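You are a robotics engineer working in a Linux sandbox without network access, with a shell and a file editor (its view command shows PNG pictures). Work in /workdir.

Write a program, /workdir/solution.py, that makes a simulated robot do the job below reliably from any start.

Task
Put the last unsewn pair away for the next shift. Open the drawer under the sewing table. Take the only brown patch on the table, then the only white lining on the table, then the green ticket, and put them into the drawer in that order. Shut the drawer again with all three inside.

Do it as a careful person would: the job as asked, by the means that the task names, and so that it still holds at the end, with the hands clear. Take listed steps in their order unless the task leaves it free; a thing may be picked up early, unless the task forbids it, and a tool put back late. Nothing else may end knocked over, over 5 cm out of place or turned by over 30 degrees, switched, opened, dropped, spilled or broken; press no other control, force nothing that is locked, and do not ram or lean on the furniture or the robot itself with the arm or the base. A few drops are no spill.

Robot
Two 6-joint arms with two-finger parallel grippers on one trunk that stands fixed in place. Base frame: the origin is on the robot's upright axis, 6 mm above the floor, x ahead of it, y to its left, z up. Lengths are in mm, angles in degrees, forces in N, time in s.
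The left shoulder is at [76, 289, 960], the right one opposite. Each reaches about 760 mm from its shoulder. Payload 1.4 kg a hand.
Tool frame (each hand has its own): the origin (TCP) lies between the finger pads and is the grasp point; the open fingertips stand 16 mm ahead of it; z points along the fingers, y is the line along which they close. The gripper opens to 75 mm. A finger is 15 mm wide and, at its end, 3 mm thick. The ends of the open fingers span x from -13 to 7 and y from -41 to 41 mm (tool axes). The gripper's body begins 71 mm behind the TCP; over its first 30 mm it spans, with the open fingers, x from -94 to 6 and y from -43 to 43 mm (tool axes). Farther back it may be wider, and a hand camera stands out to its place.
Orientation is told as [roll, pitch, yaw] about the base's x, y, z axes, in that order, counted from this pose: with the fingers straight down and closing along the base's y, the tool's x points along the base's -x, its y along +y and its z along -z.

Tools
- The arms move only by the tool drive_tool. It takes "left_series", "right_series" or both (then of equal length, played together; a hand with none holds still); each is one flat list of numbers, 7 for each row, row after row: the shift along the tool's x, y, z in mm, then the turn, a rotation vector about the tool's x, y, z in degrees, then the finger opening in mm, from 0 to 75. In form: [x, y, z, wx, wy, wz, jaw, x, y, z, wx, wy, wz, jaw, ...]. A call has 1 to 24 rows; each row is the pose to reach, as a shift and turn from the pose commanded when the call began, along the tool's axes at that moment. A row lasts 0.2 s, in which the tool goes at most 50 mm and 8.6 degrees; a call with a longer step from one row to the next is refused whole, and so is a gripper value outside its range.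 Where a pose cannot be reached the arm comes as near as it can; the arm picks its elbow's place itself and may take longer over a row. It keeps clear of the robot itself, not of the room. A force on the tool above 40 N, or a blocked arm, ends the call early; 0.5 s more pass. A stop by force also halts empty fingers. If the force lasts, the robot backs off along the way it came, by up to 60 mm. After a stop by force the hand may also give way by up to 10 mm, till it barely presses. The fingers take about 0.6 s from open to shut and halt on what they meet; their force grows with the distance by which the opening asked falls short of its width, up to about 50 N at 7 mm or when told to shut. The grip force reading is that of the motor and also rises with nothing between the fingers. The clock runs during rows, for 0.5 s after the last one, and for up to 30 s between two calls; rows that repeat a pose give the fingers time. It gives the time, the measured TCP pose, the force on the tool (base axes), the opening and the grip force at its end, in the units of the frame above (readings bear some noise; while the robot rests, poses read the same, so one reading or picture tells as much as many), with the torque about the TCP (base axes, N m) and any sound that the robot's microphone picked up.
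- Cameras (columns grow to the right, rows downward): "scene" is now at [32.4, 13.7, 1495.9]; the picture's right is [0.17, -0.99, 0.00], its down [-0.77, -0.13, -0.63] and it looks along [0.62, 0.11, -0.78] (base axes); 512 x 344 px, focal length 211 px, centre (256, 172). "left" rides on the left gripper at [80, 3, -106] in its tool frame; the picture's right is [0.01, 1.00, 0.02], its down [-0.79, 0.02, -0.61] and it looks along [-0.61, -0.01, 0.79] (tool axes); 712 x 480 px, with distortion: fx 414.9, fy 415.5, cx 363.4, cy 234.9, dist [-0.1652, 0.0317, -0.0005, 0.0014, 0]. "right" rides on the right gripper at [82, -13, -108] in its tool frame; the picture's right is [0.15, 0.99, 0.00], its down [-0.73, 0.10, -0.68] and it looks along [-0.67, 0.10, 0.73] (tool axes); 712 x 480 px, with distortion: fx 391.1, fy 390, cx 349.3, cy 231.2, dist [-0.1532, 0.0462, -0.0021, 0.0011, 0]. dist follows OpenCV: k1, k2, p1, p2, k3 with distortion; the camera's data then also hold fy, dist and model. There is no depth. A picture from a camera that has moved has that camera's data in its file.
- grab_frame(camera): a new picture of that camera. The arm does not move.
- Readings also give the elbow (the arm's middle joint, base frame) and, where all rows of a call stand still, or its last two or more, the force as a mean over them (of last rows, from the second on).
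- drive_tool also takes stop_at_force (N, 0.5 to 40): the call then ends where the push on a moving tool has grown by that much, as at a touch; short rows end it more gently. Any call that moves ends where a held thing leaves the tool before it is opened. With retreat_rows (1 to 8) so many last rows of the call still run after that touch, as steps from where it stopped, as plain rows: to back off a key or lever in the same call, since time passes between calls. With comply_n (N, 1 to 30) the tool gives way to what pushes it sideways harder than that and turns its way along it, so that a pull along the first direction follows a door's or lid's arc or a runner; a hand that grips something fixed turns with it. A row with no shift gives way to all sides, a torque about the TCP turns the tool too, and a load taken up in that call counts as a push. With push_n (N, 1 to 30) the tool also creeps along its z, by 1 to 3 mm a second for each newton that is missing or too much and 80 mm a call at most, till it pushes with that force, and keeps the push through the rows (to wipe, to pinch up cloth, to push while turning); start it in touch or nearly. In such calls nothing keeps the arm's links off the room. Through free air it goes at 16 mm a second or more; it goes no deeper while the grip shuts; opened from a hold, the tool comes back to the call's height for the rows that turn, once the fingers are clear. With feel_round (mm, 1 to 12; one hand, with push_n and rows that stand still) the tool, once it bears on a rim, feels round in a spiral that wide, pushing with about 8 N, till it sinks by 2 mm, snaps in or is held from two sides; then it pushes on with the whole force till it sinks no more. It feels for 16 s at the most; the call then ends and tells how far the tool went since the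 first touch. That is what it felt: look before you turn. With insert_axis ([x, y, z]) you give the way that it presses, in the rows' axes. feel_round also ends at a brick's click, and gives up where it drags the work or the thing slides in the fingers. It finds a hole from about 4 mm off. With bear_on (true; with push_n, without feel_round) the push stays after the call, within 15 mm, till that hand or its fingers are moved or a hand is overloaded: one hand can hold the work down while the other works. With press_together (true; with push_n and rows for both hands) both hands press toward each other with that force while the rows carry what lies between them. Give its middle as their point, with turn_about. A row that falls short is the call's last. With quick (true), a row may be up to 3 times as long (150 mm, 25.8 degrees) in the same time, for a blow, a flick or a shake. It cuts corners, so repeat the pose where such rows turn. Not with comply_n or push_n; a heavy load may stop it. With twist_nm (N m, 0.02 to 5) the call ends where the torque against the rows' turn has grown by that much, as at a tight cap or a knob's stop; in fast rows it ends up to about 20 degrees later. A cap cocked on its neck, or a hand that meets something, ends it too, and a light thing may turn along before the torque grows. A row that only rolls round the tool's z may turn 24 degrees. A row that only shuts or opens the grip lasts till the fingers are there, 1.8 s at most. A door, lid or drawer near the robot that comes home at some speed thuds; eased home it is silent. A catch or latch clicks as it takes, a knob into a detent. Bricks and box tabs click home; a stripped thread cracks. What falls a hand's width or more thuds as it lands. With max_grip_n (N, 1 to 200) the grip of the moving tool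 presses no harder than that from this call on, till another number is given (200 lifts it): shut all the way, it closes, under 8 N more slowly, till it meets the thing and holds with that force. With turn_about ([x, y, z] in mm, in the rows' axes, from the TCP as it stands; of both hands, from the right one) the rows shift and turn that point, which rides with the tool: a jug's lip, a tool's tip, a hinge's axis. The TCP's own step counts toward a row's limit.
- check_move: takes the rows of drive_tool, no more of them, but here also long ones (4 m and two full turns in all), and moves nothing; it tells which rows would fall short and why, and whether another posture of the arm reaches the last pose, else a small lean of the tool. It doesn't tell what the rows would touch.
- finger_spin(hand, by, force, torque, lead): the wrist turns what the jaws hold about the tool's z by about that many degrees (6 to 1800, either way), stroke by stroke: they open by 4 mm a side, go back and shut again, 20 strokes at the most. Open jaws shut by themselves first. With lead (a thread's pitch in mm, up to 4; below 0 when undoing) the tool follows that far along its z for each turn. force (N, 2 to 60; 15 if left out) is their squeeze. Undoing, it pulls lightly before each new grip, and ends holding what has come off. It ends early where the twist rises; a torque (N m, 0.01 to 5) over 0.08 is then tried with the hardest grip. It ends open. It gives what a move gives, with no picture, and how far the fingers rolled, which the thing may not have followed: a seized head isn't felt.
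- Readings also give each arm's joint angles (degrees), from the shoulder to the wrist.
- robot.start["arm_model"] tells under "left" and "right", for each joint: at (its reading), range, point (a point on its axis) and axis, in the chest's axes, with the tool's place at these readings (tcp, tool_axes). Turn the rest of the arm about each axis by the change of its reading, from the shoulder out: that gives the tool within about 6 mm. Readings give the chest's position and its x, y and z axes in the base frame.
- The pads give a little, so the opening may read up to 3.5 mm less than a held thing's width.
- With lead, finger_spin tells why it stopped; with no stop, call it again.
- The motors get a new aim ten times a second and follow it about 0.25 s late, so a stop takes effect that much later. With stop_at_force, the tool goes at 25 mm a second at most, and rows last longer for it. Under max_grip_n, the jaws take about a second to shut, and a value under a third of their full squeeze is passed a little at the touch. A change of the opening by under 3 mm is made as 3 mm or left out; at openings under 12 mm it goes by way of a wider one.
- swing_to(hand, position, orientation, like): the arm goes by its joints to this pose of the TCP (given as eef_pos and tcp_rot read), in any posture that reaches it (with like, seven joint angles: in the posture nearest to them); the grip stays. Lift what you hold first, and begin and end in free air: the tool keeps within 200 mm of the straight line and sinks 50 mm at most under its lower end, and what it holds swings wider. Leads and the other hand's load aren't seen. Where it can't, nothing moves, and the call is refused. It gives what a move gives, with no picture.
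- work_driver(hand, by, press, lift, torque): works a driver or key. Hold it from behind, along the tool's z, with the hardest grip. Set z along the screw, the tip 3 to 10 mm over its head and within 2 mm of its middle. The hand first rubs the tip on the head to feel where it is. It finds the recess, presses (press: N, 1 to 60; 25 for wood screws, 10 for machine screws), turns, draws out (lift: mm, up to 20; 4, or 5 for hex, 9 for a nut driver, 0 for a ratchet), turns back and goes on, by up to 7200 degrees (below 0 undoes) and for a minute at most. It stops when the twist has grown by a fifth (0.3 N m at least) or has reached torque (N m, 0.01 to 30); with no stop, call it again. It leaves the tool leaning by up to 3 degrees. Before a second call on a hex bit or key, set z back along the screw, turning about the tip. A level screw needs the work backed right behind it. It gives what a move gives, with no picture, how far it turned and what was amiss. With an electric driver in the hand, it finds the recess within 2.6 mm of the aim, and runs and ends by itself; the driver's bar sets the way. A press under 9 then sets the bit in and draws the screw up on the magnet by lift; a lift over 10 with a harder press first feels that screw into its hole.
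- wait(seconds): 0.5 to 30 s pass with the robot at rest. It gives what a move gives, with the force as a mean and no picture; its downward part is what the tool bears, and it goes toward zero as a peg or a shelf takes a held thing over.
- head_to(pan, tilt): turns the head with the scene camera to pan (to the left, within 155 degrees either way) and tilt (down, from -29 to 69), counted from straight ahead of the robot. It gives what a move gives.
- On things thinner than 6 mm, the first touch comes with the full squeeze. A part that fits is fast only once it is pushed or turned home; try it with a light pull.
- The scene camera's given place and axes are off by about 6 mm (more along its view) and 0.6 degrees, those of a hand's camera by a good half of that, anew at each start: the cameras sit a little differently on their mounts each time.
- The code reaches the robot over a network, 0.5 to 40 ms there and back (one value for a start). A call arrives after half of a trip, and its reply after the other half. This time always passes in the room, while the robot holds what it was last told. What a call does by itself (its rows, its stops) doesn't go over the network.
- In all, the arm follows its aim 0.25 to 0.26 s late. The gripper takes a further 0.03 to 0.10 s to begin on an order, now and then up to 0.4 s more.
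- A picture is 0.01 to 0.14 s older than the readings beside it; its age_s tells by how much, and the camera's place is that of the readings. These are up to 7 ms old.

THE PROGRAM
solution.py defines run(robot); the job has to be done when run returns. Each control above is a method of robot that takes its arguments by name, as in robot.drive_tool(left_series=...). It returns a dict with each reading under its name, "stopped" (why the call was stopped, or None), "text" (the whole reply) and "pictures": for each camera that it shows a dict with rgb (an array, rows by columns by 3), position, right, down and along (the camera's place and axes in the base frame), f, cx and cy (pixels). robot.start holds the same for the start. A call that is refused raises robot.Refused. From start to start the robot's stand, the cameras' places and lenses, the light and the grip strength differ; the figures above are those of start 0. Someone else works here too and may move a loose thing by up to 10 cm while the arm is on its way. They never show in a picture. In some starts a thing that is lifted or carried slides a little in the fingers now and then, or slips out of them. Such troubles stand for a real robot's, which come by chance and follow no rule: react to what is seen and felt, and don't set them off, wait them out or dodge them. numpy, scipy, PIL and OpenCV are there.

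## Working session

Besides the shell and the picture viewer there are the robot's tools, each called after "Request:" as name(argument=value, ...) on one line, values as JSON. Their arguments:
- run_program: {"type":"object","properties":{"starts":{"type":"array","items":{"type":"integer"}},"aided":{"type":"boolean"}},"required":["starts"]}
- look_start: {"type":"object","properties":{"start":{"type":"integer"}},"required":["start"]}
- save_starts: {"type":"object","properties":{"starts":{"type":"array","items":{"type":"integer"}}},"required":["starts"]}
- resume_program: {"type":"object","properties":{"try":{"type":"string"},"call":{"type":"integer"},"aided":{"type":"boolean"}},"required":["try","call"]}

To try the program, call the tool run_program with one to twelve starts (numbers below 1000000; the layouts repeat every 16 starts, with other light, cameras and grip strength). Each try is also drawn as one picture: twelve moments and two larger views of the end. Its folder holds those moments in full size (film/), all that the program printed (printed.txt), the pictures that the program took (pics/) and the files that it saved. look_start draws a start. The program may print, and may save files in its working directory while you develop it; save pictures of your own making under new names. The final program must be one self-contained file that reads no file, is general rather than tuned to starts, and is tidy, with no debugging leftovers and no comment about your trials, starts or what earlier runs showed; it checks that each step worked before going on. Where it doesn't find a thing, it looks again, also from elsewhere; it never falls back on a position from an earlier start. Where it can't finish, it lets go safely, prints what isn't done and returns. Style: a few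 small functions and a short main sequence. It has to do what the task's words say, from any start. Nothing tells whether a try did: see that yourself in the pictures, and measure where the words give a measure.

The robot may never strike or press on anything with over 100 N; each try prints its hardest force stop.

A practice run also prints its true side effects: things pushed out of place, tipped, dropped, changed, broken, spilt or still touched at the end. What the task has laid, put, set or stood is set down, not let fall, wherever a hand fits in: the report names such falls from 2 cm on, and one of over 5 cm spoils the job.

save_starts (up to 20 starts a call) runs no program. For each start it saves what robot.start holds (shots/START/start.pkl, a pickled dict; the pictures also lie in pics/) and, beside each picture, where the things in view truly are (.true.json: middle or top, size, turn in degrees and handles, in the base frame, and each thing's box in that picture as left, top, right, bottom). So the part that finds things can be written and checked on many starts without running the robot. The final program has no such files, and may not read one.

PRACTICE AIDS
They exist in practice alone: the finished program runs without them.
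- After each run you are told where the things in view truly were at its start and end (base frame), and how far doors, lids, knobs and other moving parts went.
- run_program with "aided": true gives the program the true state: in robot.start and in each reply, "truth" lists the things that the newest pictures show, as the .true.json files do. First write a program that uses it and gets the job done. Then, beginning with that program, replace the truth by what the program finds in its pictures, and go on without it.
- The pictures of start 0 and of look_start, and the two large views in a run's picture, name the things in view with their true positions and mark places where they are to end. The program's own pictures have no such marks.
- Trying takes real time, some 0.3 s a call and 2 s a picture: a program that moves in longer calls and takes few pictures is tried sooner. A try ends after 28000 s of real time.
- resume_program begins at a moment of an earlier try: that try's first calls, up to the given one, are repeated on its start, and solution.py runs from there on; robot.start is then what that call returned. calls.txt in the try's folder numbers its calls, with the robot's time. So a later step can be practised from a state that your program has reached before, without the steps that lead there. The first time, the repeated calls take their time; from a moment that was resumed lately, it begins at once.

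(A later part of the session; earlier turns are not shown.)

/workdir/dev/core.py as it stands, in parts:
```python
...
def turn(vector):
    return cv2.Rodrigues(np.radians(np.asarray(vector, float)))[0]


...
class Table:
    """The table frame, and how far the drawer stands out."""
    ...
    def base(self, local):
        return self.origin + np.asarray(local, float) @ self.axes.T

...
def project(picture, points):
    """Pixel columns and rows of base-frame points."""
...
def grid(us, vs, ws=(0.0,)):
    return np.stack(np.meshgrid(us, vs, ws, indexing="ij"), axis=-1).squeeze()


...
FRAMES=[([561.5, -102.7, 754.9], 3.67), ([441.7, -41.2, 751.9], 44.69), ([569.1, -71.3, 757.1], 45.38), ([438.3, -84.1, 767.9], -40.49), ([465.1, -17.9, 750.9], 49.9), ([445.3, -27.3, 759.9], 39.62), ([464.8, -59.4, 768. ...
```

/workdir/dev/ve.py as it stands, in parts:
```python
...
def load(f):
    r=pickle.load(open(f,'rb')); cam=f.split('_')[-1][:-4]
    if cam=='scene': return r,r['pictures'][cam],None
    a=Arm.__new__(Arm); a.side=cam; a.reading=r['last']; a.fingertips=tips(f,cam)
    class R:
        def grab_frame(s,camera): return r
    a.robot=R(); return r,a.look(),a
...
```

Request:
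run_program(starts=[608,609,610,611,612,613,614,615,616,617,618,619])

```text
start 608: the program ran to its end; ended at 357 s after 256 calls; force stops 0; side effects: none; picture: runs/022_start608/film.png
truly, at the start (base frame, mm): table drawer middle [726.0, -92.0, 659.0], slid to 0.0 (shut 0.0, open 230.0); brown patch middle [639.0, -218.0, 755.0], its own corners [[592.0, -144.0, 755.0], [575.0, -278.0, 755.0], [687.0, -292.0, 755.0], [704.0, -157.0, 755.0]], 100% lying open; white lining middle [626.0, 72.0, 755.0], its own corners [[570.0, 136.0, 755.0], [573.0, 5.0, 755.0], [686.0, 13.0, 755.0], [678.0, 139.0, 755.0]], 100% lying open; green bundle ticket middle [688.0, -63.0, 755.0], its own corners [[682.0, -28.0, 755.0], [651.0, -69.0, 755.0], [694.0, -98.0, 755.0], [725.0, -56.0, 755.0]], 100% lying open; needle bar middle [765.0, -380.0, 831.0], slid to 0.0 (shut -1.0, open 32.0); grey tie strip middle [749.0, -102.0, 756.0], its own corners [[691.0, -100.0, 755.0], [802.0, 6.0, 755.0], [813.0, -3.0, 755.0], [703.0, -94.0, 755.0]], 100% lying open; bobbin slide plate middle [763.0, -340.0, 755.0], slid to 0.0 (shut 0.0, open 50.0)
truly, at the end (base frame, mm): table drawer middle [726.0, -92.0, 659.0], slid to 0.0 (shut 0.0, open 230.0); brown patch middle [724.0, -55.0, 648.0], its own corners [[679.0, 20.0, 650.0], [658.0, -113.0, 647.0], [768.0, -131.0, 647.0], [790.0, 2.0, 647.0]], 100% lying open; white lining middle [711.0, -105.0, 650.0], its own corners [[657.0, -39.0, 649.0], [656.0, -170.0, 654.0], [769.0, -165.0, 647.0], [765.0, -40.0, 648.0]], 100% lying open; green bundle ticket middle [709.0, -86.0, 652.0], its own corners [[694.0, -54.0, 652.0], [675.0, -102.0, 652.0], [724.0, -118.0, 652.0], [743.0, -70.0, 652.0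]], 100% lying open
truly, parts that move: table drawer slides from 0 (shut) to 230 (open) mm: 0 at the start, 0 to 210.2 on the way, 0 at the end; needle bar slides from -1 (shut) to 32 (open) mm: 0 at the start, 0 to 0 on the way, 0 at the end; bobbin slide plate slides from 0 (shut) to 50 (open) mm: 0 at the start, 0 to 0 on the way, 0 at the end; foot pressure knob turns from -180 (shut) to 180 (open) degrees: 0 at the start, 0 to 0 on the way, 0 at the end; presser foot slides from 0 (shut) to 12 (open) mm: 12 at the start, 12 to 12 on the way, 12 at the end; stitch length dial turns from -90 (shut) to 90 (open) degrees: -30 at the start, -30 to -30 on the way, -30 at the end; reverse lever turns from 0 (shut) to 25 (open) degrees: -0 at the start, -0 to -0 on the way, -0 at the end; main tension knob turns from -180 (shut) to 180 (open) degrees: 0 at the start, 0 to 0 on the way, 0 at the end
The patch, the lining and the ticket lie in the shut drawer.

start 609: the program ran to its end; ended at 344 s after 255 calls; force stops 0; side effects: none; picture: runs/022_start609/film.png
truly, at the start (base frame, mm): table drawer middle [531.0, 47.0, 656.0], slid to 38.8 (shut 0.0, open 230.0); brown patch middle [576.0, -77.0, 752.0], its own corners [[492.0, -53.0, 752.0], [567.0, -165.0, 752.0], [660.0, -102.0, 752.0], [585.0, 10.0, 752.0]], 100% lying open; white lining middle [376.0, 133.0, 752.0], its own corners [[292.0, 145.0, 752.0], [380.0, 47.0, 752.0], [460.0, 128.0, 752.0], [372.0, 218.0, 752.0]], 100% lying open; green bundle ticket middle [511.0, 72.0, 752.0], its own corners [[484.0, 94.0, 752.0], [488.0, 42.0, 752.0], [539.0, 49.0, 752.0], [535.0, 101.0, 752.0]], 100% lying open; grey tie strip middle [583.0, 82.0, 753.0], its own corners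 [[538.0, 45.0, 752.0], [553.0, 198.0, 752.0], [566.0, 198.0, 752.0], [543.0, 58.0, 752.0]], 100% lying open; silver bobbin middle [380.0, 38.0, 649.0], turned -45.0 degrees; silver bobbin middle [408.0, 10.0, 649.0], turned -15.0 degrees; silver bobbin middle [436.0, -19.0, 649.0], turned 15.0 degrees; white tailor chalk middle [506.0, -76.0, 647.0], turned -45.0 degrees
truly, at the end (base frame, mm): table drawer middle [559.0, 74.0, 656.0], slid to 0.0 (shut 0.0, open 230.0); brown patch middle [539.0, 56.0, 649.0], its own corners [[455.0, 80.0, 658.0], [531.0, -31.0, 649.0], [623.0, 32.0, 645.0], [547.0, 144.0, 644.0]], 100% lying open; white lining middle [542.0, 33.0, 652.0], its own corners [[459.0, 41.0, 661.0], [549.0, -52.0, 651.0], [626.0, 32.0, 646.0], [534.0, 117.0, 646.0]], 100% lying open; green bundle ticket middle [539.0, 37.0, 653.0], its own corners [[511.0, 59.0, 651.0], [516.0, 7.0, 658.0], [567.0, 15.0, 654.0], [562.0, 66.0, 650.0]], 100% lying open
truly, parts that move: table drawer slides from 0 (shut) to 230 (open) mm: 38.8 at the start, -0 to 192 on the way, 0 at the end; main tension knob turns from -180 (shut) to 180 (open) degrees: 0 at the start, 0 to 0 on the way, 0 at the end; bobbin slide plate slides from 0 (shut) to 50 (open) mm: 0 at the start, 0 to 0 on the way, 0 at the end; presser foot slides from 0 (shut) to 12 (open) mm: 12 at the start, 12 to 12 on the way, 12 at the end; needle bar slides from -1 (shut) to 32 (open) mm: 0 at the start, 0 to 0 on the way, 0 at the end; foot pressure knob turns from -180 (shut) to 180 (open) degrees: 0 at the start, 0 to 0 on the way, 0 at the end; foot lifter lever turns from 0 (shut) to 80 (open) degrees: 80 at the start, 80 to 80 on the way, 80 at the end; feed dog slides from -5 (shut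) to 5 (open) mm: 0 at the start, 0 to 0 on the way, 0 at the end
The patch, the lining and the ticket lie in the shut drawer.

start 610: the program ran to its end; ended at 374 s after 260 calls; force stops 0; side effects: none; picture: runs/022_start610/film.png
truly, at the start (base frame, mm): table drawer middle [656.0, 17.0, 661.0], slid to 40.1 (shut 0.0, open 230.0); brown patch middle [704.0, -106.0, 758.0], its own corners [[619.0, -82.0, 758.0], [696.0, -193.0, 758.0], [789.0, -129.0, 758.0], [711.0, -18.0, 758.0]], 100% lying open; white lining middle [501.0, 102.0, 757.0], its own corners [[416.0, 113.0, 757.0], [506.0, 16.0, 757.0], [585.0, 98.0, 757.0], [496.0, 186.0, 757.0]], 100% lying open; green bundle ticket middle [637.0, 43.0, 757.0], its own corners [[609.0, 65.0, 757.0], [614.0, 13.0, 757.0], [665.0, 21.0, 757.0], [660.0, 72.0, 757.0]], 100% lying open; silver bobbin middle [505.0, 6.0, 654.0], turned -45.0 degrees; gold bobbin middle [536.0, 38.0, 654.0], turned -45.0 degrees; silver bobbin middle [533.0, -22.0, 654.0], turned -15.0 degrees; gold bobbin middle [565.0, 10.0, 654.0], turned -25.0 degrees; silver bobbin middle [562.0, -50.0, 654.0], turned 15.0 degrees; gold bobbin middle [593.0, -18.0, 654.0], turned -5.0 degrees
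truly, at the end (base frame, mm): table drawer middle [684.0, 46.0, 661.0], slid to 0.0 (shut 0.0, open 230.0); brown patch middle [660.0, 41.0, 653.0], its own corners [[577.0, 65.0, 661.0], [653.0, -46.0, 655.0], [745.0, 18.0, 650.0], [668.0, 129.0, 650.0]], 100% lying open; white lining middle [685.0, 10.0, 655.0], its own corners [[602.0, 21.0, 663.0], [690.0, -75.0, 657.0], [769.0, 6.0, 649.0], [680.0, 94.0, 651.0]], 100% lying open; green bundle ticket middle [673.0, 23.0, 655.0], its own corners [[640.0, 36.0, 655.0], [660.0, -12.0, 656.0], [707.0, 11.0, 655.0], [687.0, 59.0, 654.0]], 100% lying open
truly, parts that move: table drawer slides from 0 (shut) to 230 (open) mm: 40.1 at the start, -0 to 210.3 on the way, 0 at the end; bobbin slide plate slides from 0 (shut) to 50 (open) mm: 0 at the start, 0 to 0 on the way, 0 at the end; presser foot slides from 0 (shut) to 12 (open) mm: 12 at the start, 12 to 12 on the way, 12 at the end; needle bar slides from -1 (shut) to 32 (open) mm: 0 at the start, 0 to 0 on the way, 0 at the end; main tension knob turns from -180 (shut) to 180 (open) degrees: 0 at the start, 0 to 0 on the way, 0 at the end; foot lifter lever turns from 0 (shut) to 80 (open) degrees: 80 at the start, 80 to 80 on the way, 80 at the end; foot pressure knob turns from -180 (shut) to 180 (open) degrees: 0 at the start, 0 to 0 on the way, 0 at the end; feed dog slides from -5 (shut) to 5 (open) mm: 0 at the start, 0 to 0 on the way, 0 at the end
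The patch, the lining and the ticket lie in the shut drawer.

start 611: the program ran to its end; ended at 376 s after 256 calls; force stops 0; side effects: none; picture: runs/022_start611/film.png
truly, at the start (base frame, mm): table drawer middle [538.0, -169.0, 672.0], slid to 33.2 (shut 0.0, open 230.0); brown patch middle [414.0, -221.0, 768.0], its own corners [[432.0, -135.0, 768.0], [326.0, -219.0, 768.0], [396.0, -307.0, 768.0], [502.0, -222.0, 768.0]], 100% lying open; white lining middle [606.0, -4.0, 768.0], its own corners [[611.0, 81.0, 768.0], [522.0, -15.0, 768.0], [609.0, -88.0, 768.0], [691.0, 7.0, 768.0]], 100% lying open; green bundle ticket middle [557.0, -144.0, 768.0], its own corners [[577.0, -114.0, 768.0], [526.0, -123.0, 768.0], [537.0, -173.0, 768.0], [588.0, -165.0, 768.0]], 100% lying open; main tension knob middle [309.0, -414.0, 877.0], turned to 0.0 degrees (shut -180.0, open 180.0); needle bar middle [391.0, -425.0, 844.0], slid to 0.0 (shut -1.0, open 32.0); white tailor chalk middle [414.0, -154.0, 663.0], turned -131.0 degrees; grey tie strip middle [574.0, -215.0, 769.0], its own corners [[533.0, -173.0, 768.0], [687.0, -174.0, 768.0], [688.0, -188.0, 768.0], [546.0, -177.0, 768.0]], 100% lying open; bobbin slide plate middle [417.0, -394.0, 768.0], slid to 0.0 (shut 0.0, open 50.0); silver bobbin middle [465.0, -80.0, 665.0], turned -71.0 degrees; presser foot middle [400.0, -433.0, 809.0], slid to 12.0 (shut 0.0, open 12.0); feed dog middle [391.0, -425.0, 766.0], slid to 0.0 (shut -5.0, open 5.0); silver bobbin middle [491.0, -50.0, 665.0], turned -101.0 degrees; silver bobbin middle [517.0, -19.0, 665.0], turned -131.0 degrees
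truly, at the end (base frame, mm): table drawer middle [563.0, -191.0, 672.0], slid to 0.1 (shut 0.0, open 230.0); brown patch middle [565.0, -198.0, 663.0], its own corners [[591.0, -114.0, 663.0], [478.0, -188.0, 668.0], [539.0, -282.0, 660.0], [652.0, -208.0, 660.0]], 100% lying open; white lining middle [539.0, -171.0, 667.0], its own corners [[552.0, -88.0, 673.0], [454.0, -175.0, 667.0], [535.0, -255.0, 662.0], [624.0, -167.0, 661.0]], 100% lying open; green bundle ticket middle [547.0, -190.0, 667.0], its own corners [[554.0, -155.0, 669.0], [510.0, -182.0, 670.0], [540.0, -224.0, 665.0], [584.0, -197.0, 663.0]], 100% lying open; slower key middle [86.0, -646.0, 982.0], slid to -0.0 (shut 0.0, open 2.0); faster key middle [67.0, -667.0, 982.0], slid to -0.0 (shut 0.0, open 2.0); counter reset key middle [49.0, -688.0, 982.0], slid to -0.0 (shut 0.0, open 2.0); winder latch middle [255.0, -598.0, 1030.0], turned to 0.0 degrees (shut 0.0, open 22.0); gold bobbin middle [269.0, -579.0, 1032.0], turned -131.0 degrees; bobbin winder spindle middle [269.0, -579.0, 1027.0], turned to 0.0 degrees (shut 0.0, open 360.0); lamp key middle [49.0, -688.0, 946.0], slid to -0.0 (shut 0.0, open 2.0); handwheel middle [113.0, -749.0, 964.0], turned to -0.0 degrees (shut 0.0, open 360.0); upper tension knob middle [302.0, -415.0, 992.0], turned to -0.0 degrees (shut -180.0, open 180.0); reverse lever middle [116.0, -626.0, 841.0], turned to -0.0 degrees (shut 0.0, open 25.0); foot pressure knob middle [409.0, -437.0, 1039.0], turned to 0.0 degrees (shut -180.0, open 180.0); black screwdriver middle [104.0, -578.0, 774.0], turned 21.0 degrees
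truly, parts that move: table drawer slides from 0 (shut) to 230 (open) mm: 33.2 at the start, -0 to 194.7 on the way, 0.1 at the end; main tension knob turns from -180 (shut) to 180 (open) degrees: 0 at the start, 0 to 0 on the way, 0 at the end; needle bar slides from -1 (shut) to 32 (open) mm: 0 at the start, 0 to 0 on the way, 0 at the end; bobbin slide plate slides from 0 (shut) to 50 (open) mm: 0 at the start, 0 to 0 on the way, 0 at the end; presser foot slides from 0 (shut) to 12 (open) mm: 12 at the start, 12 to 12 on the way, 12 at the end; feed dog slides from -5 (shut) to 5 (open) mm: 0 at the start, 0 to 0 on the way, 0 at the end; stitch length dial turns from -90 (shut) to 90 (open) degrees: -30 at the start, -30 to -30 on the way, -30 at the end; reverse lever turns from 0 (shut) to 25 (open) degrees: -0 at the start, -0 to -0 on the way, -0 at the end
The patch, the lining and the ticket lie in the shut drawer.

start 612: the program ran to its end; ended at 366 s after 256 calls; force stops 0; side effects: none; picture: runs/022_start612/film.png
truly, at the start (base frame, mm): table drawer middle [547.0, 79.0, 655.0], slid to 37.9 (shut 0.0, open 230.0); brown patch middle [602.0, -41.0, 751.0], its own corners [[516.0, -24.0, 751.0], [601.0, -129.0, 751.0], [688.0, -58.0, 751.0], [603.0, 47.0, 752.0]], 100% lying open; white lining middle [384.0, 150.0, 751.0], its own corners [[299.0, 154.0, 751.0], [395.0, 65.0, 751.0], [468.0, 153.0, 751.0], [372.0, 234.0, 751.0]], 100% lying open; green bundle ticket middle [524.0, 101.0, 751.0], its own corners [[494.0, 121.0, 751.0], [503.0, 70.0, 751.0], [553.0, 82.0, 751.0], [544.0, 133.0, 751.0]], 100% lying open; grey tie strip middle [595.0, 119.0, 753.0], its own corners [[553.0, 78.0, 751.0], [553.0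, 231.0, 751.0], [567.0, 233.0, 751.0], [557.0, 91.0, 751.0]], 100% lying open; silver bobbin middle [396.0, 56.0, 648.0], turned -40.0 degrees; silver bobbin middle [427.0, 31.0, 648.0], turned -10.0 degrees; silver bobbin middle [458.0, 5.0, 648.0], turned 20.0 degrees; white tailor chalk middle [532.0, -45.0, 646.0], turned -40.0 degrees
truly, at the end (base frame, mm): table drawer middle [571.0, 108.0, 655.0], slid to 0.0 (shut 0.0, open 230.0); brown patch middle [567.0, 93.0, 648.0], its own corners [[481.0, 111.0, 654.0], [565.0, 5.0, 650.0], [653.0, 75.0, 644.0], [568.0, 181.0, 643.0]], 100% lying open; white lining middle [573.0, 84.0, 649.0], its own corners [[492.0, 61.0, 658.0], [612.0, 9.0, 652.0], [651.0, 115.0, 644.0], [534.0, 159.0, 645.0]], 100% lying open; green bundle ticket middle [578.0, 88.0, 650.0], its own corners [[547.0, 105.0, 650.0], [560.0, 55.0, 653.0], [609.0, 70.0, 650.0], [596.0, 121.0, 646.0]], 100% lying open
truly, parts that move: table drawer slides from 0 (shut) to 230 (open) mm: 37.9 at the start, -0 to 206.3 on the way, 0 at the end; main tension knob turns from -180 (shut) to 180 (open) degrees: 0 at the start, 0 to 0 on the way, 0 at the end; upper tension knob turns from -180 (shut) to 180 (open) degrees: -0 at the start, -0 to -0 on the way, -0 at the end; bobbin slide plate slides from 0 (shut) to 50 (open) mm: 0 at the start, 0 to 0 on the way, 0 at the end; needle bar slides from -1 (shut) to 32 (open) mm: 0 at the start, 0 to 0 on the way, 0 at the end; presser foot slides from 0 (shut) to 12 (open) mm: 12 at the start, 12 to 12 on the way, 12 at the end; foot lifter lever turns from 0 (shut) to 80 (open) degrees: 80 at the start, 80 to 80 on the way, 80 at the end; foot pressure knob turns from -180 (shut) to 180 (open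) degrees: 0 at the start, 0 to 0 on the way, 0 at the end
The patch, the lining and the ticket lie in the shut drawer.

start 613: the program ran to its end; ended at 339 s after 248 calls; force stops 0; side effects: none; picture: runs/022_start613/film.png
truly, at the start (base frame, mm): table drawer middle [538.0, 49.0, 664.0], slid to 44.5 (shut 0.0, open 230.0); brown patch middle [576.0, -75.0, 760.0], its own corners [[494.0, -43.0, 760.0], [559.0, -161.0, 760.0], [658.0, -107.0, 760.0], [592.0, 12.0, 760.0]], 100% lying open; white lining middle [395.0, 152.0, 760.0], its own corners [[312.0, 171.0, 760.0], [391.0, 66.0, 760.0], [478.0, 140.0, 760.0], [398.0, 237.0, 760.0]], 100% lying open; green bundle ticket middle [524.0, 79.0, 760.0], its own corners [[499.0, 104.0, 760.0], [498.0, 52.0, 760.0], [550.0, 55.0, 760.0], [550.0, 107.0, 760.0]], 100% lying open; gold bobbin middle [421.0, 82.0, 657.0], turned -50.0 degrees; silver bobbin middle [437.0, -8.0, 657.0], turned 10.0 degrees; silver bobbin middle [386.0, 54.0, 657.0], turned -50.0 degrees; silver bobbin middle [411.0, 23.0, 657.0], turned -20.0 degrees; grey tie strip middle [597.0, 84.0, 761.0], its own corners [[549.0, 51.0, 760.0], [576.0, 202.0, 760.0], [590.0, 201.0, 760.0], [555.0, 63.0, 760.0]], 100% lying open; white tailor chalk middle [502.0, -71.0, 655.0], turned -50.0 degrees; gold bobbin middle [446.0, 52.0, 657.0], turned -30.0 degrees; gold bobbin middle [472.0, 21.0, 657.0], turned -10.0 degrees
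truly, at the end (base frame, mm): table drawer middle [572.0, 78.0, 664.0], slid to -0.0 (shut 0.0, open 230.0); brown patch middle [564.0, 78.0, 655.0], its own corners [[485.0, 115.0, 660.0], [543.0, -7.0, 658.0], [644.0, 41.0, 652.0], [585.0, 163.0, 652.0]], 100% lying open; white lining middle [559.0, 71.0, 657.0], its own corners [[480.0, 100.0, 666.0], [546.0, -13.0, 661.0], [641.0, 50.0, 653.0], [572.0, 155.0, 653.0]], 100% lying open; green bundle ticket middle [565.0, 66.0, 658.0], its own corners [[532.0, 81.0, 657.0], [550.0, 32.0, 661.0], [597.0, 52.0, 659.0], [580.0, 101.0, 656.0]], 100% lying open
truly, parts that move: table drawer slides from 0 (shut) to 230 (open) mm: 44.5 at the start, -0 to 203.7 on the way, -0 at the end; main tension knob turns from -180 (shut) to 180 (open) degrees: 0 at the start, 0 to 0 on the way, 0 at the end; feed dog slides from -5 (shut) to 5 (open) mm: 0 at the start, 0 to 0 on the way, 0 at the end; bobbin slide plate slides from 0 (shut) to 50 (open) mm: 0 at the start, 0 to 0 on the way, 0 at the end; stitch length dial turns from -90 (shut) to 90 (open) degrees: -30 at the start, -30 to -30 on the way, -30 at the end; reverse lever turns from 0 (shut) to 25 (open) degrees: -0 at the start, -0 to -0 on the way, -0 at the end; foot pressure knob turns from -180 (shut) to 180 (open) degrees: 0 at the start, 0 to 0 on the way, 0 at the end; presser foot slides from 0 (shut) to 12 (open) mm: 12 at the start, 12 to 12 on the way, 12 at the end
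The patch, the lining and the ticket lie in the shut drawer.

start 614: the program ran to its end; ended at 348 s after 244 calls; force stops 0; side effects: none; picture: runs/022_start614/film.png
truly, at the start (base frame, mm): table drawer middle [556.0, 31.0, 672.0], slid to 36.3 (shut 0.0, open 230.0); brown patch middle [599.0, -95.0, 769.0], its own corners [[515.0, -71.0, 769.0], [591.0, -183.0, 769.0], [684.0, -119.0, 769.0], [608.0, -7.0, 769.0]], 100% lying open; white lining middle [398.0, 114.0, 769.0], its own corners [[314.0, 126.0, 769.0], [402.0, 29.0, 769.0], [482.0, 110.0, 769.0], [394.0, 199.0, 769.0]], 100% lying open; green bundle ticket middle [534.0, 54.0, 769.0], its own corners [[506.0, 76.0, 769.0], [510.0, 24.0, 769.0], [561.0, 32.0, 769.0], [557.0, 83.0, 769.0]], 100% lying open; silver bobbin middle [404.0, 21.0, 666.0], turned -45.0 degrees; silver bobbin middle [432.0, -7.0, 666.0], turned -15.0 degrees; grey tie strip middle [606.0, 65.0, 770.0], its own corners [[561.0, 28.0, 769.0], [574.0, 181.0, 769.0], [588.0, 181.0, 769.0], [566.0, 41.0, 769.0]], 100% lying open; silver bobbin middle [461.0, -35.0, 666.0], turned 15.0 degrees; white tailor chalk middle [531.0, -92.0, 664.0], turned -45.0 degrees
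truly, at the end (base frame, mm): table drawer middle [581.0, 57.0, 672.0], slid to 0.0 (shut 0.0, open 230.0); brown patch middle [567.0, 17.0, 667.0], its own corners [[480.0, 18.0, 672.0], [582.0, -69.0, 668.0], [655.0, 16.0, 661.0], [551.0, 104.0, 661.0]], 100% lying open; white lining middle [577.0, 27.0, 667.0], its own corners [[493.0, 31.0, 675.0], [590.0, -58.0, 669.0], [661.0, 30.0, 661.0], [565.0, 111.0, 661.0]], 100% lying open; green bundle ticket middle [584.0, 44.0, 667.0], its own corners [[555.0, 65.0, 667.0], [563.0, 15.0, 677.0], [612.0, 22.0, 666.0], [606.0, 74.0, 663.0]], 100% lying open
truly, parts that move: table drawer slides from 0 (shut) to 230 (open) mm: 36.3 at the start, -0 to 203.8 on the way, 0 at the end; main tension knob turns from -180 (shut) to 180 (open) degrees: 0 at the start, 0 to 0 on the way, 0 at the end; upper tension knob turns from -180 (shut) to 180 (open) degrees: -0 at the start, -0 to -0 on the way, -0 at the end; bobbin slide plate slides from 0 (shut) to 50 (open) mm: 0 at the start, 0 to 0 on the way, 0 at the end; presser foot slides from 0 (shut) to 12 (open) mm: 12 at the start, 12 to 12 on the way, 12 at the end; foot pressure knob turns from -180 (shut) to 180 (open) degrees: 0 at the start, 0 to 0 on the way, 0 at the end; needle bar slides from -1 (shut) to 32 (open) mm: 0 at the start, 0 to 0 on the way, 0 at the end; foot lifter lever turns from 0 (shut) to 80 (open) degrees: 80 at the start, 80 to 80 on the way, 80 at the end
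The patch, the lining and the ticket lie in the shut drawer.

start 615: the program ran to its end; ended at 355 s after 247 calls; force stops 0; side effects: none; picture: runs/022_start615/film.png
truly, at the start (base frame, mm): table drawer middle [708.0, -6.0, 673.0], slid to 0.0 (shut 0.0, open 230.0); brown patch middle [728.0, -158.0, 770.0], its own corners [[643.0, -134.0, 770.0], [720.0, -245.0, 770.0], [812.0, -181.0, 770.0], [735.0, -70.0, 770.0]], 100% lying open; white lining middle [524.0, 49.0, 769.0], its own corners [[440.0, 60.0, 769.0], [529.0, -37.0, 769.0], [608.0, 46.0, 769.0], [519.0, 134.0, 769.0]], 100% lying open; green bundle ticket middle [660.0, -10.0, 769.0], its own corners [[632.0, 12.0, 769.0], [637.0, -39.0, 769.0], [688.0, -32.0, 769.0], [683.0, 20.0, 769.0]], 100% lying open
truly, at the end (base frame, mm): table drawer middle [708.0, -6.0, 673.0], slid to 0.0 (shut 0.0, open 230.0); brown patch middle [700.0, -47.0, 667.0], its own corners [[620.0, -12.0, 674.0], [681.0, -133.0, 669.0], [781.0, -82.0, 664.0], [719.0, 38.0, 662.0]], 100% lying open; white lining middle [706.0, -58.0, 669.0], its own corners [[621.0, -52.0, 675.0], [717.0, -142.0, 669.0], [789.0, -55.0, 662.0], [694.0, 26.0, 664.0]], 100% lying open; green bundle ticket middle [719.0, -58.0, 670.0], its own corners [[714.0, -23.0, 668.0], [682.0, -63.0, 672.0], [724.0, -93.0, 673.0], [756.0, -52.0, 668.0]], 100% lying open
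truly, parts that move: table drawer slides from 0 (shut) to 230 (open) mm: 0 at the start, 0 to 208.7 on the way, 0 at the end; bobbin slide plate slides from 0 (shut) to 50 (open) mm: 0 at the start, 0 to 0 on the way, 0 at the end; presser foot slides from 0 (shut) to 12 (open) mm: 12 at the start, 12 to 12 on the way, 12 at the end; main tension knob turns from -180 (shut) to 180 (open) degrees: 0 at the start, 0 to 0 on the way, 0 at the end; needle bar slides from -1 (shut) to 32 (open) mm: 0 at the start, 0 to 0 on the way, 0 at the end; foot lifter lever turns from 0 (shut) to 80 (open) degrees: 80 at the start, 80 to 80 on the way, 80 at the end; foot pressure knob turns from -180 (shut) to 180 (open) degrees: 0 at the start, 0 to 0 on the way, 0 at the end; feed dog slides from -5 (shut) to 5 (open) mm: 0 at the start, 0 to 0 on the way, 0 at the end
The patch, the lining and the ticket lie in the shut drawer.

start 616: the program ran to its end; ended at 437 s after 287 calls; force stops 0; side effects: none; picture: runs/022_start616/film.png
truly, at the start (base frame, mm): table drawer middle [636.0, -51.0, 668.0], slid to 0.0 (shut 0.0, open 230.0); brown patch middle [541.0, -170.0, 765.0], its own corners [[499.0, -92.0, 765.0], [472.0, -225.0, 765.0], [582.0, -247.0, 765.0], [609.0, -114.0, 765.0]], 100% lying open; white lining middle [549.0, 120.0, 764.0], its own corners [[498.0, 189.0, 764.0], [491.0, 57.0, 764.0], [605.0, 57.0, 764.0], [606.0, 183.0, 764.0]], 100% lying open; green bundle ticket middle [601.0, -19.0, 764.0], its own corners [[597.0, 17.0, 764.0], [563.0, -23.0, 764.0], [604.0, -54.0, 764.0], [638.0, -15.0, 764.0]], 100% lying open; thread take-up lever middle [606.0, -350.0, 996.0], turned to 0.0 degrees (shut -2.0, open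 58.0); upper tension knob middle [580.0, -390.0, 989.0], turned to -0.0 degrees (shut -180.0, open 180.0); main tension knob middle [585.0, -385.0, 874.0], turned to 0.0 degrees (shut -180.0, open 180.0); needle bar middle [654.0, -341.0, 840.0], slid to 0.0 (shut -1.0, open 32.0); grey tie strip middle [659.0, -62.0, 766.0], its own corners [[601.0, -56.0, 765.0], [719.0, 41.0, 765.0], [729.0, 32.0, 765.0], [614.0, -51.0, 765.0]], 100% lying open
truly, at the end (base frame, mm): table drawer middle [636.0, -51.0, 668.0], slid to 0.0 (shut 0.0, open 230.0); white lining middle [617.0, -59.0, 663.0], its own corners [[569.0, 11.0, 671.0], [557.0, -120.0, 665.0], [670.0, -124.0, 658.0], [676.0, 1.0, 658.0]], 100% lying open
truly, parts that move: table drawer slides from 0 (shut) to 230 (open) mm: 0 at the start, 0 to 175 on the way, 0 at the end; thread take-up lever turns from -2 (shut) to 58 (open) degrees: 0 at the start, 0 to 0 on the way, 0 at the end; upper tension knob turns from -180 (shut) to 180 (open) degrees: -0 at the start, -0 to -0 on the way, -0 at the end; main tension knob turns from -180 (shut) to 180 (open) degrees: 0 at the start, 0 to 0 on the way, 0 at the end; needle bar slides from -1 (shut) to 32 (open) mm: 0 at the start, 0 to 0 on the way, 0 at the end; foot pressure knob turns from -180 (shut) to 180 (open) degrees: 0 at the start, 0 to 0 on the way, 0 at the end; presser foot slides from 0 (shut) to 12 (open) mm: 12 at the start, 12 to 12 on the way, 12 at the end; foot lifter lever turns from 0 (shut) to 80 (open) degrees: 80 at the start, 80 to 80 on the way, 80 at the end
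The patch, the lining and the ticket lie in the shut drawer.

start 617: the program ran to its end; ended at 343 s after 253 calls; force stops 0; side effects: none; picture: runs/022_start617/film.png
truly, at the start (base frame, mm): table drawer middle [512.0, 48.0, 657.0], slid to 37.6 (shut 0.0, open 230.0); brown patch middle [561.0, -75.0, 754.0], its own corners [[476.0, -54.0, 754.0], [556.0, -163.0, 754.0], [647.0, -96.0, 754.0], [566.0, 13.0, 754.0]], 100% lying open; white lining middle [352.0, 126.0, 753.0], its own corners [[267.0, 134.0, 753.0], [360.0, 41.0, 753.0], [436.0, 125.0, 753.0], [344.0, 210.0, 753.0]], 100% lying open; green bundle ticket middle [490.0, 71.0, 753.0], its own corners [[461.0, 92.0, 753.0], [468.0, 41.0, 753.0], [518.0, 50.0, 753.0], [512.0, 102.0, 753.0]], 100% lying open; grey tie strip middle [561.0, 85.0, 755.0], its own corners [[518.0, 46.0, 754.0], [525.0, 199.0, 754.0], [539.0, 200.0, 754.0], [522.0, 59.0, 754.0]], 100% lying open; silver bobbin middle [419.0, -22.0, 650.0], turned 17.0 degrees; silver bobbin middle [390.0, 5.0, 650.0], turned -13.0 degrees; silver bobbin middle [361.0, 32.0, 650.0], turned -43.0 degrees; white tailor chalk middle [492.0, -75.0, 648.0], turned -43.0 degrees; thread take-up lever middle [739.0, -148.0, 985.0], turned to 0.0 degrees (shut -2.0, open 58.0); upper tension knob middle [751.0, -194.0, 978.0], turned to -0.0 degrees (shut -180.0, open 180.0)
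truly, at the end (base frame, mm): table drawer middle [537.0, 76.0, 657.0], slid to 0.0 (shut 0.0, open 230.0); brown patch middle [521.0, 74.0, 650.0], its own corners [[437.0, 97.0, 654.0], [515.0, -13.0, 656.0], [606.0, 52.0, 646.0], [527.0, 162.0, 646.0]], 100% lying open; white lining middle [535.0, 54.0, 652.0], its own corners [[452.0, 38.0, 663.0], [567.0, -25.0, 655.0], [615.0, 77.0, 646.0], [503.0, 132.0, 647.0]], 100% lying open; green bundle ticket middle [537.0, 62.0, 652.0], its own corners [[511.0, 86.0, 651.0], [513.0, 35.0, 659.0], [563.0, 38.0, 652.0], [562.0, 90.0, 649.0]], 100% lying open
truly, parts that move: table drawer slides from 0 (shut) to 230 (open) mm: 37.6 at the start, -0 to 208.1 on the way, 0 at the end; thread take-up lever turns from -2 (shut) to 58 (open) degrees: 0 at the start, 0 to 0 on the way, 0 at the end; upper tension knob turns from -180 (shut) to 180 (open) degrees: -0 at the start, -0 to -0 on the way, -0 at the end; main tension knob turns from -180 (shut) to 180 (open) degrees: 0 at the start, 0 to 0 on the way, 0 at the end; bobbin slide plate slides from 0 (shut) to 50 (open) mm: 0 at the start, 0 to 0 on the way, 0 at the end; feed dog slides from -5 (shut) to 5 (open) mm: 0 at the start, 0 to 0 on the way, 0 at the end; presser foot slides from 0 (shut) to 12 (open) mm: 12 at the start, 12 to 12 on the way, 12 at the end; needle bar slides from -1 (shut) to 32 (open) mm: 0 at the start, 0 to 0 on the way, 0 at the end
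The patch, the lining and the ticket lie in the shut drawer.

start 618: the program ran to its end; ended at 373 s after 261 calls; force stops 0; side effects: none; picture: runs/022_start618/film.png
truly, at the start (base frame, mm): table drawer middle [661.0, -28.0, 655.0], slid to 39.0 (shut 0.0, open 230.0); brown patch middle [603.0, -147.0, 752.0], its own corners [[562.0, -69.0, 752.0], [533.0, -201.0, 752.0], [643.0, -225.0, 752.0], [672.0, -93.0, 752.0]], 100% lying open; white lining middle [616.0, 143.0, 751.0], its own corners [[567.0, 212.0, 751.0], [557.0, 81.0, 751.0], [671.0, 79.0, 751.0], [675.0, 204.0, 751.0]], 100% lying open; green bundle ticket middle [666.0, 3.0, 751.0], its own corners [[663.0, 39.0, 751.0], [628.0, 0.0, 751.0], [669.0, -32.0, 751.0], [703.0, 7.0, 751.0]], 100% lying open; white tailor chalk middle [555.0, -95.0, 646.0], turned -92.0 degrees; upper tension knob middle [638.0, -368.0, 976.0], turned to -0.0 degrees (shut -180.0, open 180.0); thread take-up lever middle [664.0, -329.0, 983.0], turned to 0.0 degrees (shut -2.0, open 58.0); silver bobbin middle [548.0, -5.0, 648.0], turned -32.0 degrees; silver bobbin middle [550.0, 75.0, 648.0], turned -92.0 degrees; gold bobbin middle [593.0, -6.0, 648.0], turned -52.0 degrees
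truly, at the end (base frame, mm): table drawer middle [700.0, -30.0, 655.0], slid to 0.0 (shut 0.0, open 230.0); brown patch middle [681.0, -28.0, 648.0], its own corners [[638.0, 48.0, 656.0], [614.0, -85.0, 651.0], [724.0, -105.0, 644.0], [748.0, 28.0, 644.0]], 100% lying open; white lining middle [660.0, -42.0, 651.0], its own corners [[613.0, 29.0, 659.0], [599.0, -102.0, 651.0], [713.0, -107.0, 647.0], [719.0, 18.0, 645.0]], 100% lying open; green bundle ticket middle [691.0, -37.0, 650.0], its own corners [[668.0, -9.0, 652.0], [662.0, -61.0, 652.0], [713.0, -64.0, 648.0], [720.0, -13.0, 647.0]], 100% lying open
truly, parts that move: table drawer slides from 0 (shut) to 230 (open) mm: 39 at the start, -0 to 214 on the way, 0 at the end; upper tension knob turns from -180 (shut) to 180 (open) degrees: -0 at the start, -0 to -0 on the way, -0 at the end; thread take-up lever turns from -2 (shut) to 58 (open) degrees: 0 at the start, 0 to 0 on the way, 0 at the end; bobbin slide plate slides from 0 (shut) to 50 (open) mm: 0 at the start, 0 to 0 on the way, 0 at the end; feed dog slides from -5 (shut) to 5 (open) mm: 0 at the start, 0 to 0 on the way, 0 at the end; needle bar slides from -1 (shut) to 32 (open) mm: 0 at the start, 0 to 0 on the way, 0 at the end; presser foot slides from 0 (shut) to 12 (open) mm: 12 at the start, 12 to 12 on the way, 12 at the end; main tension knob turns from -180 (shut) to 180 (open) degrees: 0 at the start, 0 to 0 on the way, 0 at the end
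The patch, the lining and the ticket lie in the shut drawer.

start 619: the program ran to its end; ended at 336 s after 252 calls; force stops 0; side effects: none; picture: runs/022_start619/film.png
truly, at the start (base frame, mm): table drawer middle [513.0, 12.0, 659.0], slid to 37.7 (shut 0.0, open 230.0); brown patch middle [556.0, -113.0, 756.0], its own corners [[472.0, -88.0, 756.0], [547.0, -200.0, 756.0], [641.0, -138.0, 756.0], [566.0, -25.0, 756.0]], 100% lying open; white lining middle [358.0, 98.0, 756.0], its own corners [[274.0, 111.0, 756.0], [361.0, 13.0, 756.0], [442.0, 93.0, 756.0], [354.0, 183.0, 756.0]], 100% lying open; green bundle ticket middle [493.0, 37.0, 755.0], its own corners [[465.0, 59.0, 755.0], [469.0, 7.0, 755.0], [520.0, 14.0, 755.0], [516.0, 66.0, 755.0]], 100% lying open; silver bobbin middle [362.0, 5.0, 653.0], turned -46.0 degrees; silver bobbin middle [417.0, -53.0, 653.0], turned 14.0 degrees; silver bobbin middle [390.0, -24.0, 653.0], turned -16.0 degrees; grey tie strip middle [565.0, 47.0, 757.0], its own corners [[519.0, 10.0, 756.0], [535.0, 163.0, 756.0], [548.0, 163.0, 756.0], [524.0, 23.0, 756.0]], 100% lying open; white tailor chalk middle [487.0, -110.0, 651.0], turned -46.0 degrees; thread take-up lever middle [730.0, -195.0, 987.0], turned to 0.0 degrees (shut -2.0, open 58.0)
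truly, at the end (base frame, mm): table drawer middle [540.0, 39.0, 659.0], slid to 0.0 (shut 0.0, open 230.0); brown patch middle [519.0, 35.0, 652.0], its own corners [[435.0, 59.0, 659.0], [511.0, -52.0, 655.0], [603.0, 12.0, 648.0], [526.0, 123.0, 648.0]], 100% lying open; white lining middle [536.0, 3.0, 654.0], its own corners [[452.0, 6.0, 664.0], [549.0, -81.0, 652.0], [620.0, 8.0, 648.0], [522.0, 86.0, 649.0]], 100% lying open; green bundle ticket middle [536.0, 20.0, 655.0], its own corners [[511.0, 46.0, 652.0], [509.0, -5.0, 660.0], [560.0, -5.0, 656.0], [563.0, 46.0, 653.0]], 100% lying open
truly, parts that move: table drawer slides from 0 (shut) to 230 (open) mm: 37.7 at the start, -0 to 204.4 on the way, 0 at the end; thread take-up lever turns from -2 (shut) to 58 (open) degrees: 0 at the start, 0 to 0 on the way, 0 at the end; main tension knob turns from -180 (shut) to 180 (open) degrees: 0 at the start, 0 to 0 on the way, 0 at the end; upper tension knob turns from -180 (shut) to 180 (open) degrees: -0 at the start, -0 to -0 on the way, -0 at the end; bobbin slide plate slides from 0 (shut) to 50 (open) mm: 0 at the start, 0 to 0 on the way, 0 at the end; presser foot slides from 0 (shut) to 12 (open) mm: 12 at the start, 12 to 12 on the way, 12 at the end; foot pressure knob turns from -180 (shut) to 180 (open) degrees: 0 at the start, 0 to 0 on the way, 0 at the end; needle bar slides from -1 (shut) to 32 (open) mm: 0 at the start, 0 to 0 on the way, 0 at the end
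The patch, the lining and the ticket lie in the shut drawer.
```

```bash
cd /workdir/dev; cp ../solution.py final_022.py; cat > ck.py <<'E'
# per try: last hand view before each head picture, and the drawer in that head picture
import sys,glob,json,cv2,numpy as np
from core import FRAMES,Table,turn,project,grid
rows=[]
for d in sorted(glob.glob(f'/workdir/runs/{sys.argv[1]}*')):
    s=int(d.split('start')[1]); T=Table(FRAMES[s%16][0],turn([0,0,FRAMES[s%16][1]])); cells=[]; last=None; n=0
    for f in sorted(glob.glob(d+'/pics/*.png'))[3:]:
        if 'scene' not in f: last=f; n+=1; continue
        if last and n>2:
            j=json.load(open(f[:-3]+'json')); j={k:np.array(v) if isinstance(v,list) else v for k,v in j.items()}
            c,r=project(j,T.base(grid(np.linspace(200,-230,88),np.linspace(220,-220,88),[-100])))
            cells+=[cv2.resize(cv2.imread(last),(130,88),interpolation=cv2.INTER_AREA),cv2.remap(cv2.imread(f),np.float32(c),np.float32(r),1)]
        last=None; n=0
    row=np.hstack(cells); cv2.putText(row,str(s),(2,84),0,.5,(0,200,255),1); rows.append(row)
w=max(r.shape[1] for r in rows)
cv2.imwrite('o.png',np.vstack([np.pad(r,((0,1),(0,w-r.shape[1]),(0,0))) for r in rows]))
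E
python3 ck.py 022 && echo drawn
```

```text
drawn
```

View /workdir/dev/o.png

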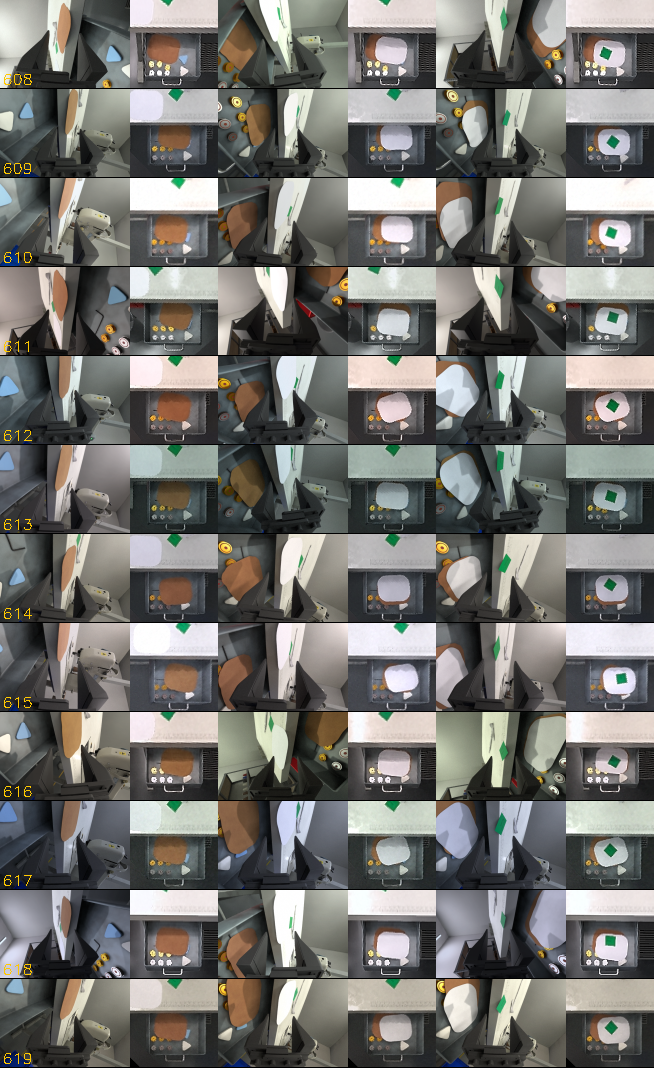

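```bash
cd /workdir; cmp solution.py dev/final_022.py && echo same; wc -l solution.py; python3 -m py_compile solution.py && echo ok; cat dev/ck.py | head -50
```

```text
same
1026 solution.py
ok
# per try: last hand view before each head picture, and the drawer in that head picture
import sys,glob,json,cv2,numpy as np
from core import FRAMES,Table,turn,project,grid
rows=[]
for d in sorted(glob.glob(f'/workdir/runs/{sys.argv[1]}*')):
    s=int(d.split('start')[1]); T=Table(FRAMES[s%16][0],turn([0,0,FRAMES[s%16][1]])); cells=[]; last=None; n=0
    for f in sorted(glob.glob(d+'/pics/*.png'))[3:]:
        if 'scene' not in f: last=f; n+=1; continue
        if last and n>2:
            j=json.load(open(f[:-3]+'json')); j={k:np.array(v) if isinstance(v,list) else v for k,v in j.items()}
            c,r=project(j,T.base(grid(np.linspace(200,-230,88),np.linspace(220,-220,88),[-100])))
            cells+=[cv2.resize(cv2.imread(last),(130,88),interpolation=cv2.INTER_AREA),cv2.remap(cv2.imread(f),np.float32(c),np.float32(r),1)]
        last=None; n=0
    row=np.hstack(cells); cv2.putText(row,str(s),(2,84),0,.5,(0,200,255),1); rows.append(row)
w=max(r.shape[1] for r in rows)
cv2.imwrite('o.png',np.vstack([np.pad(r,((0,1),(0,w-r.shape[1]),(0,0))) for r in rows]))
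```

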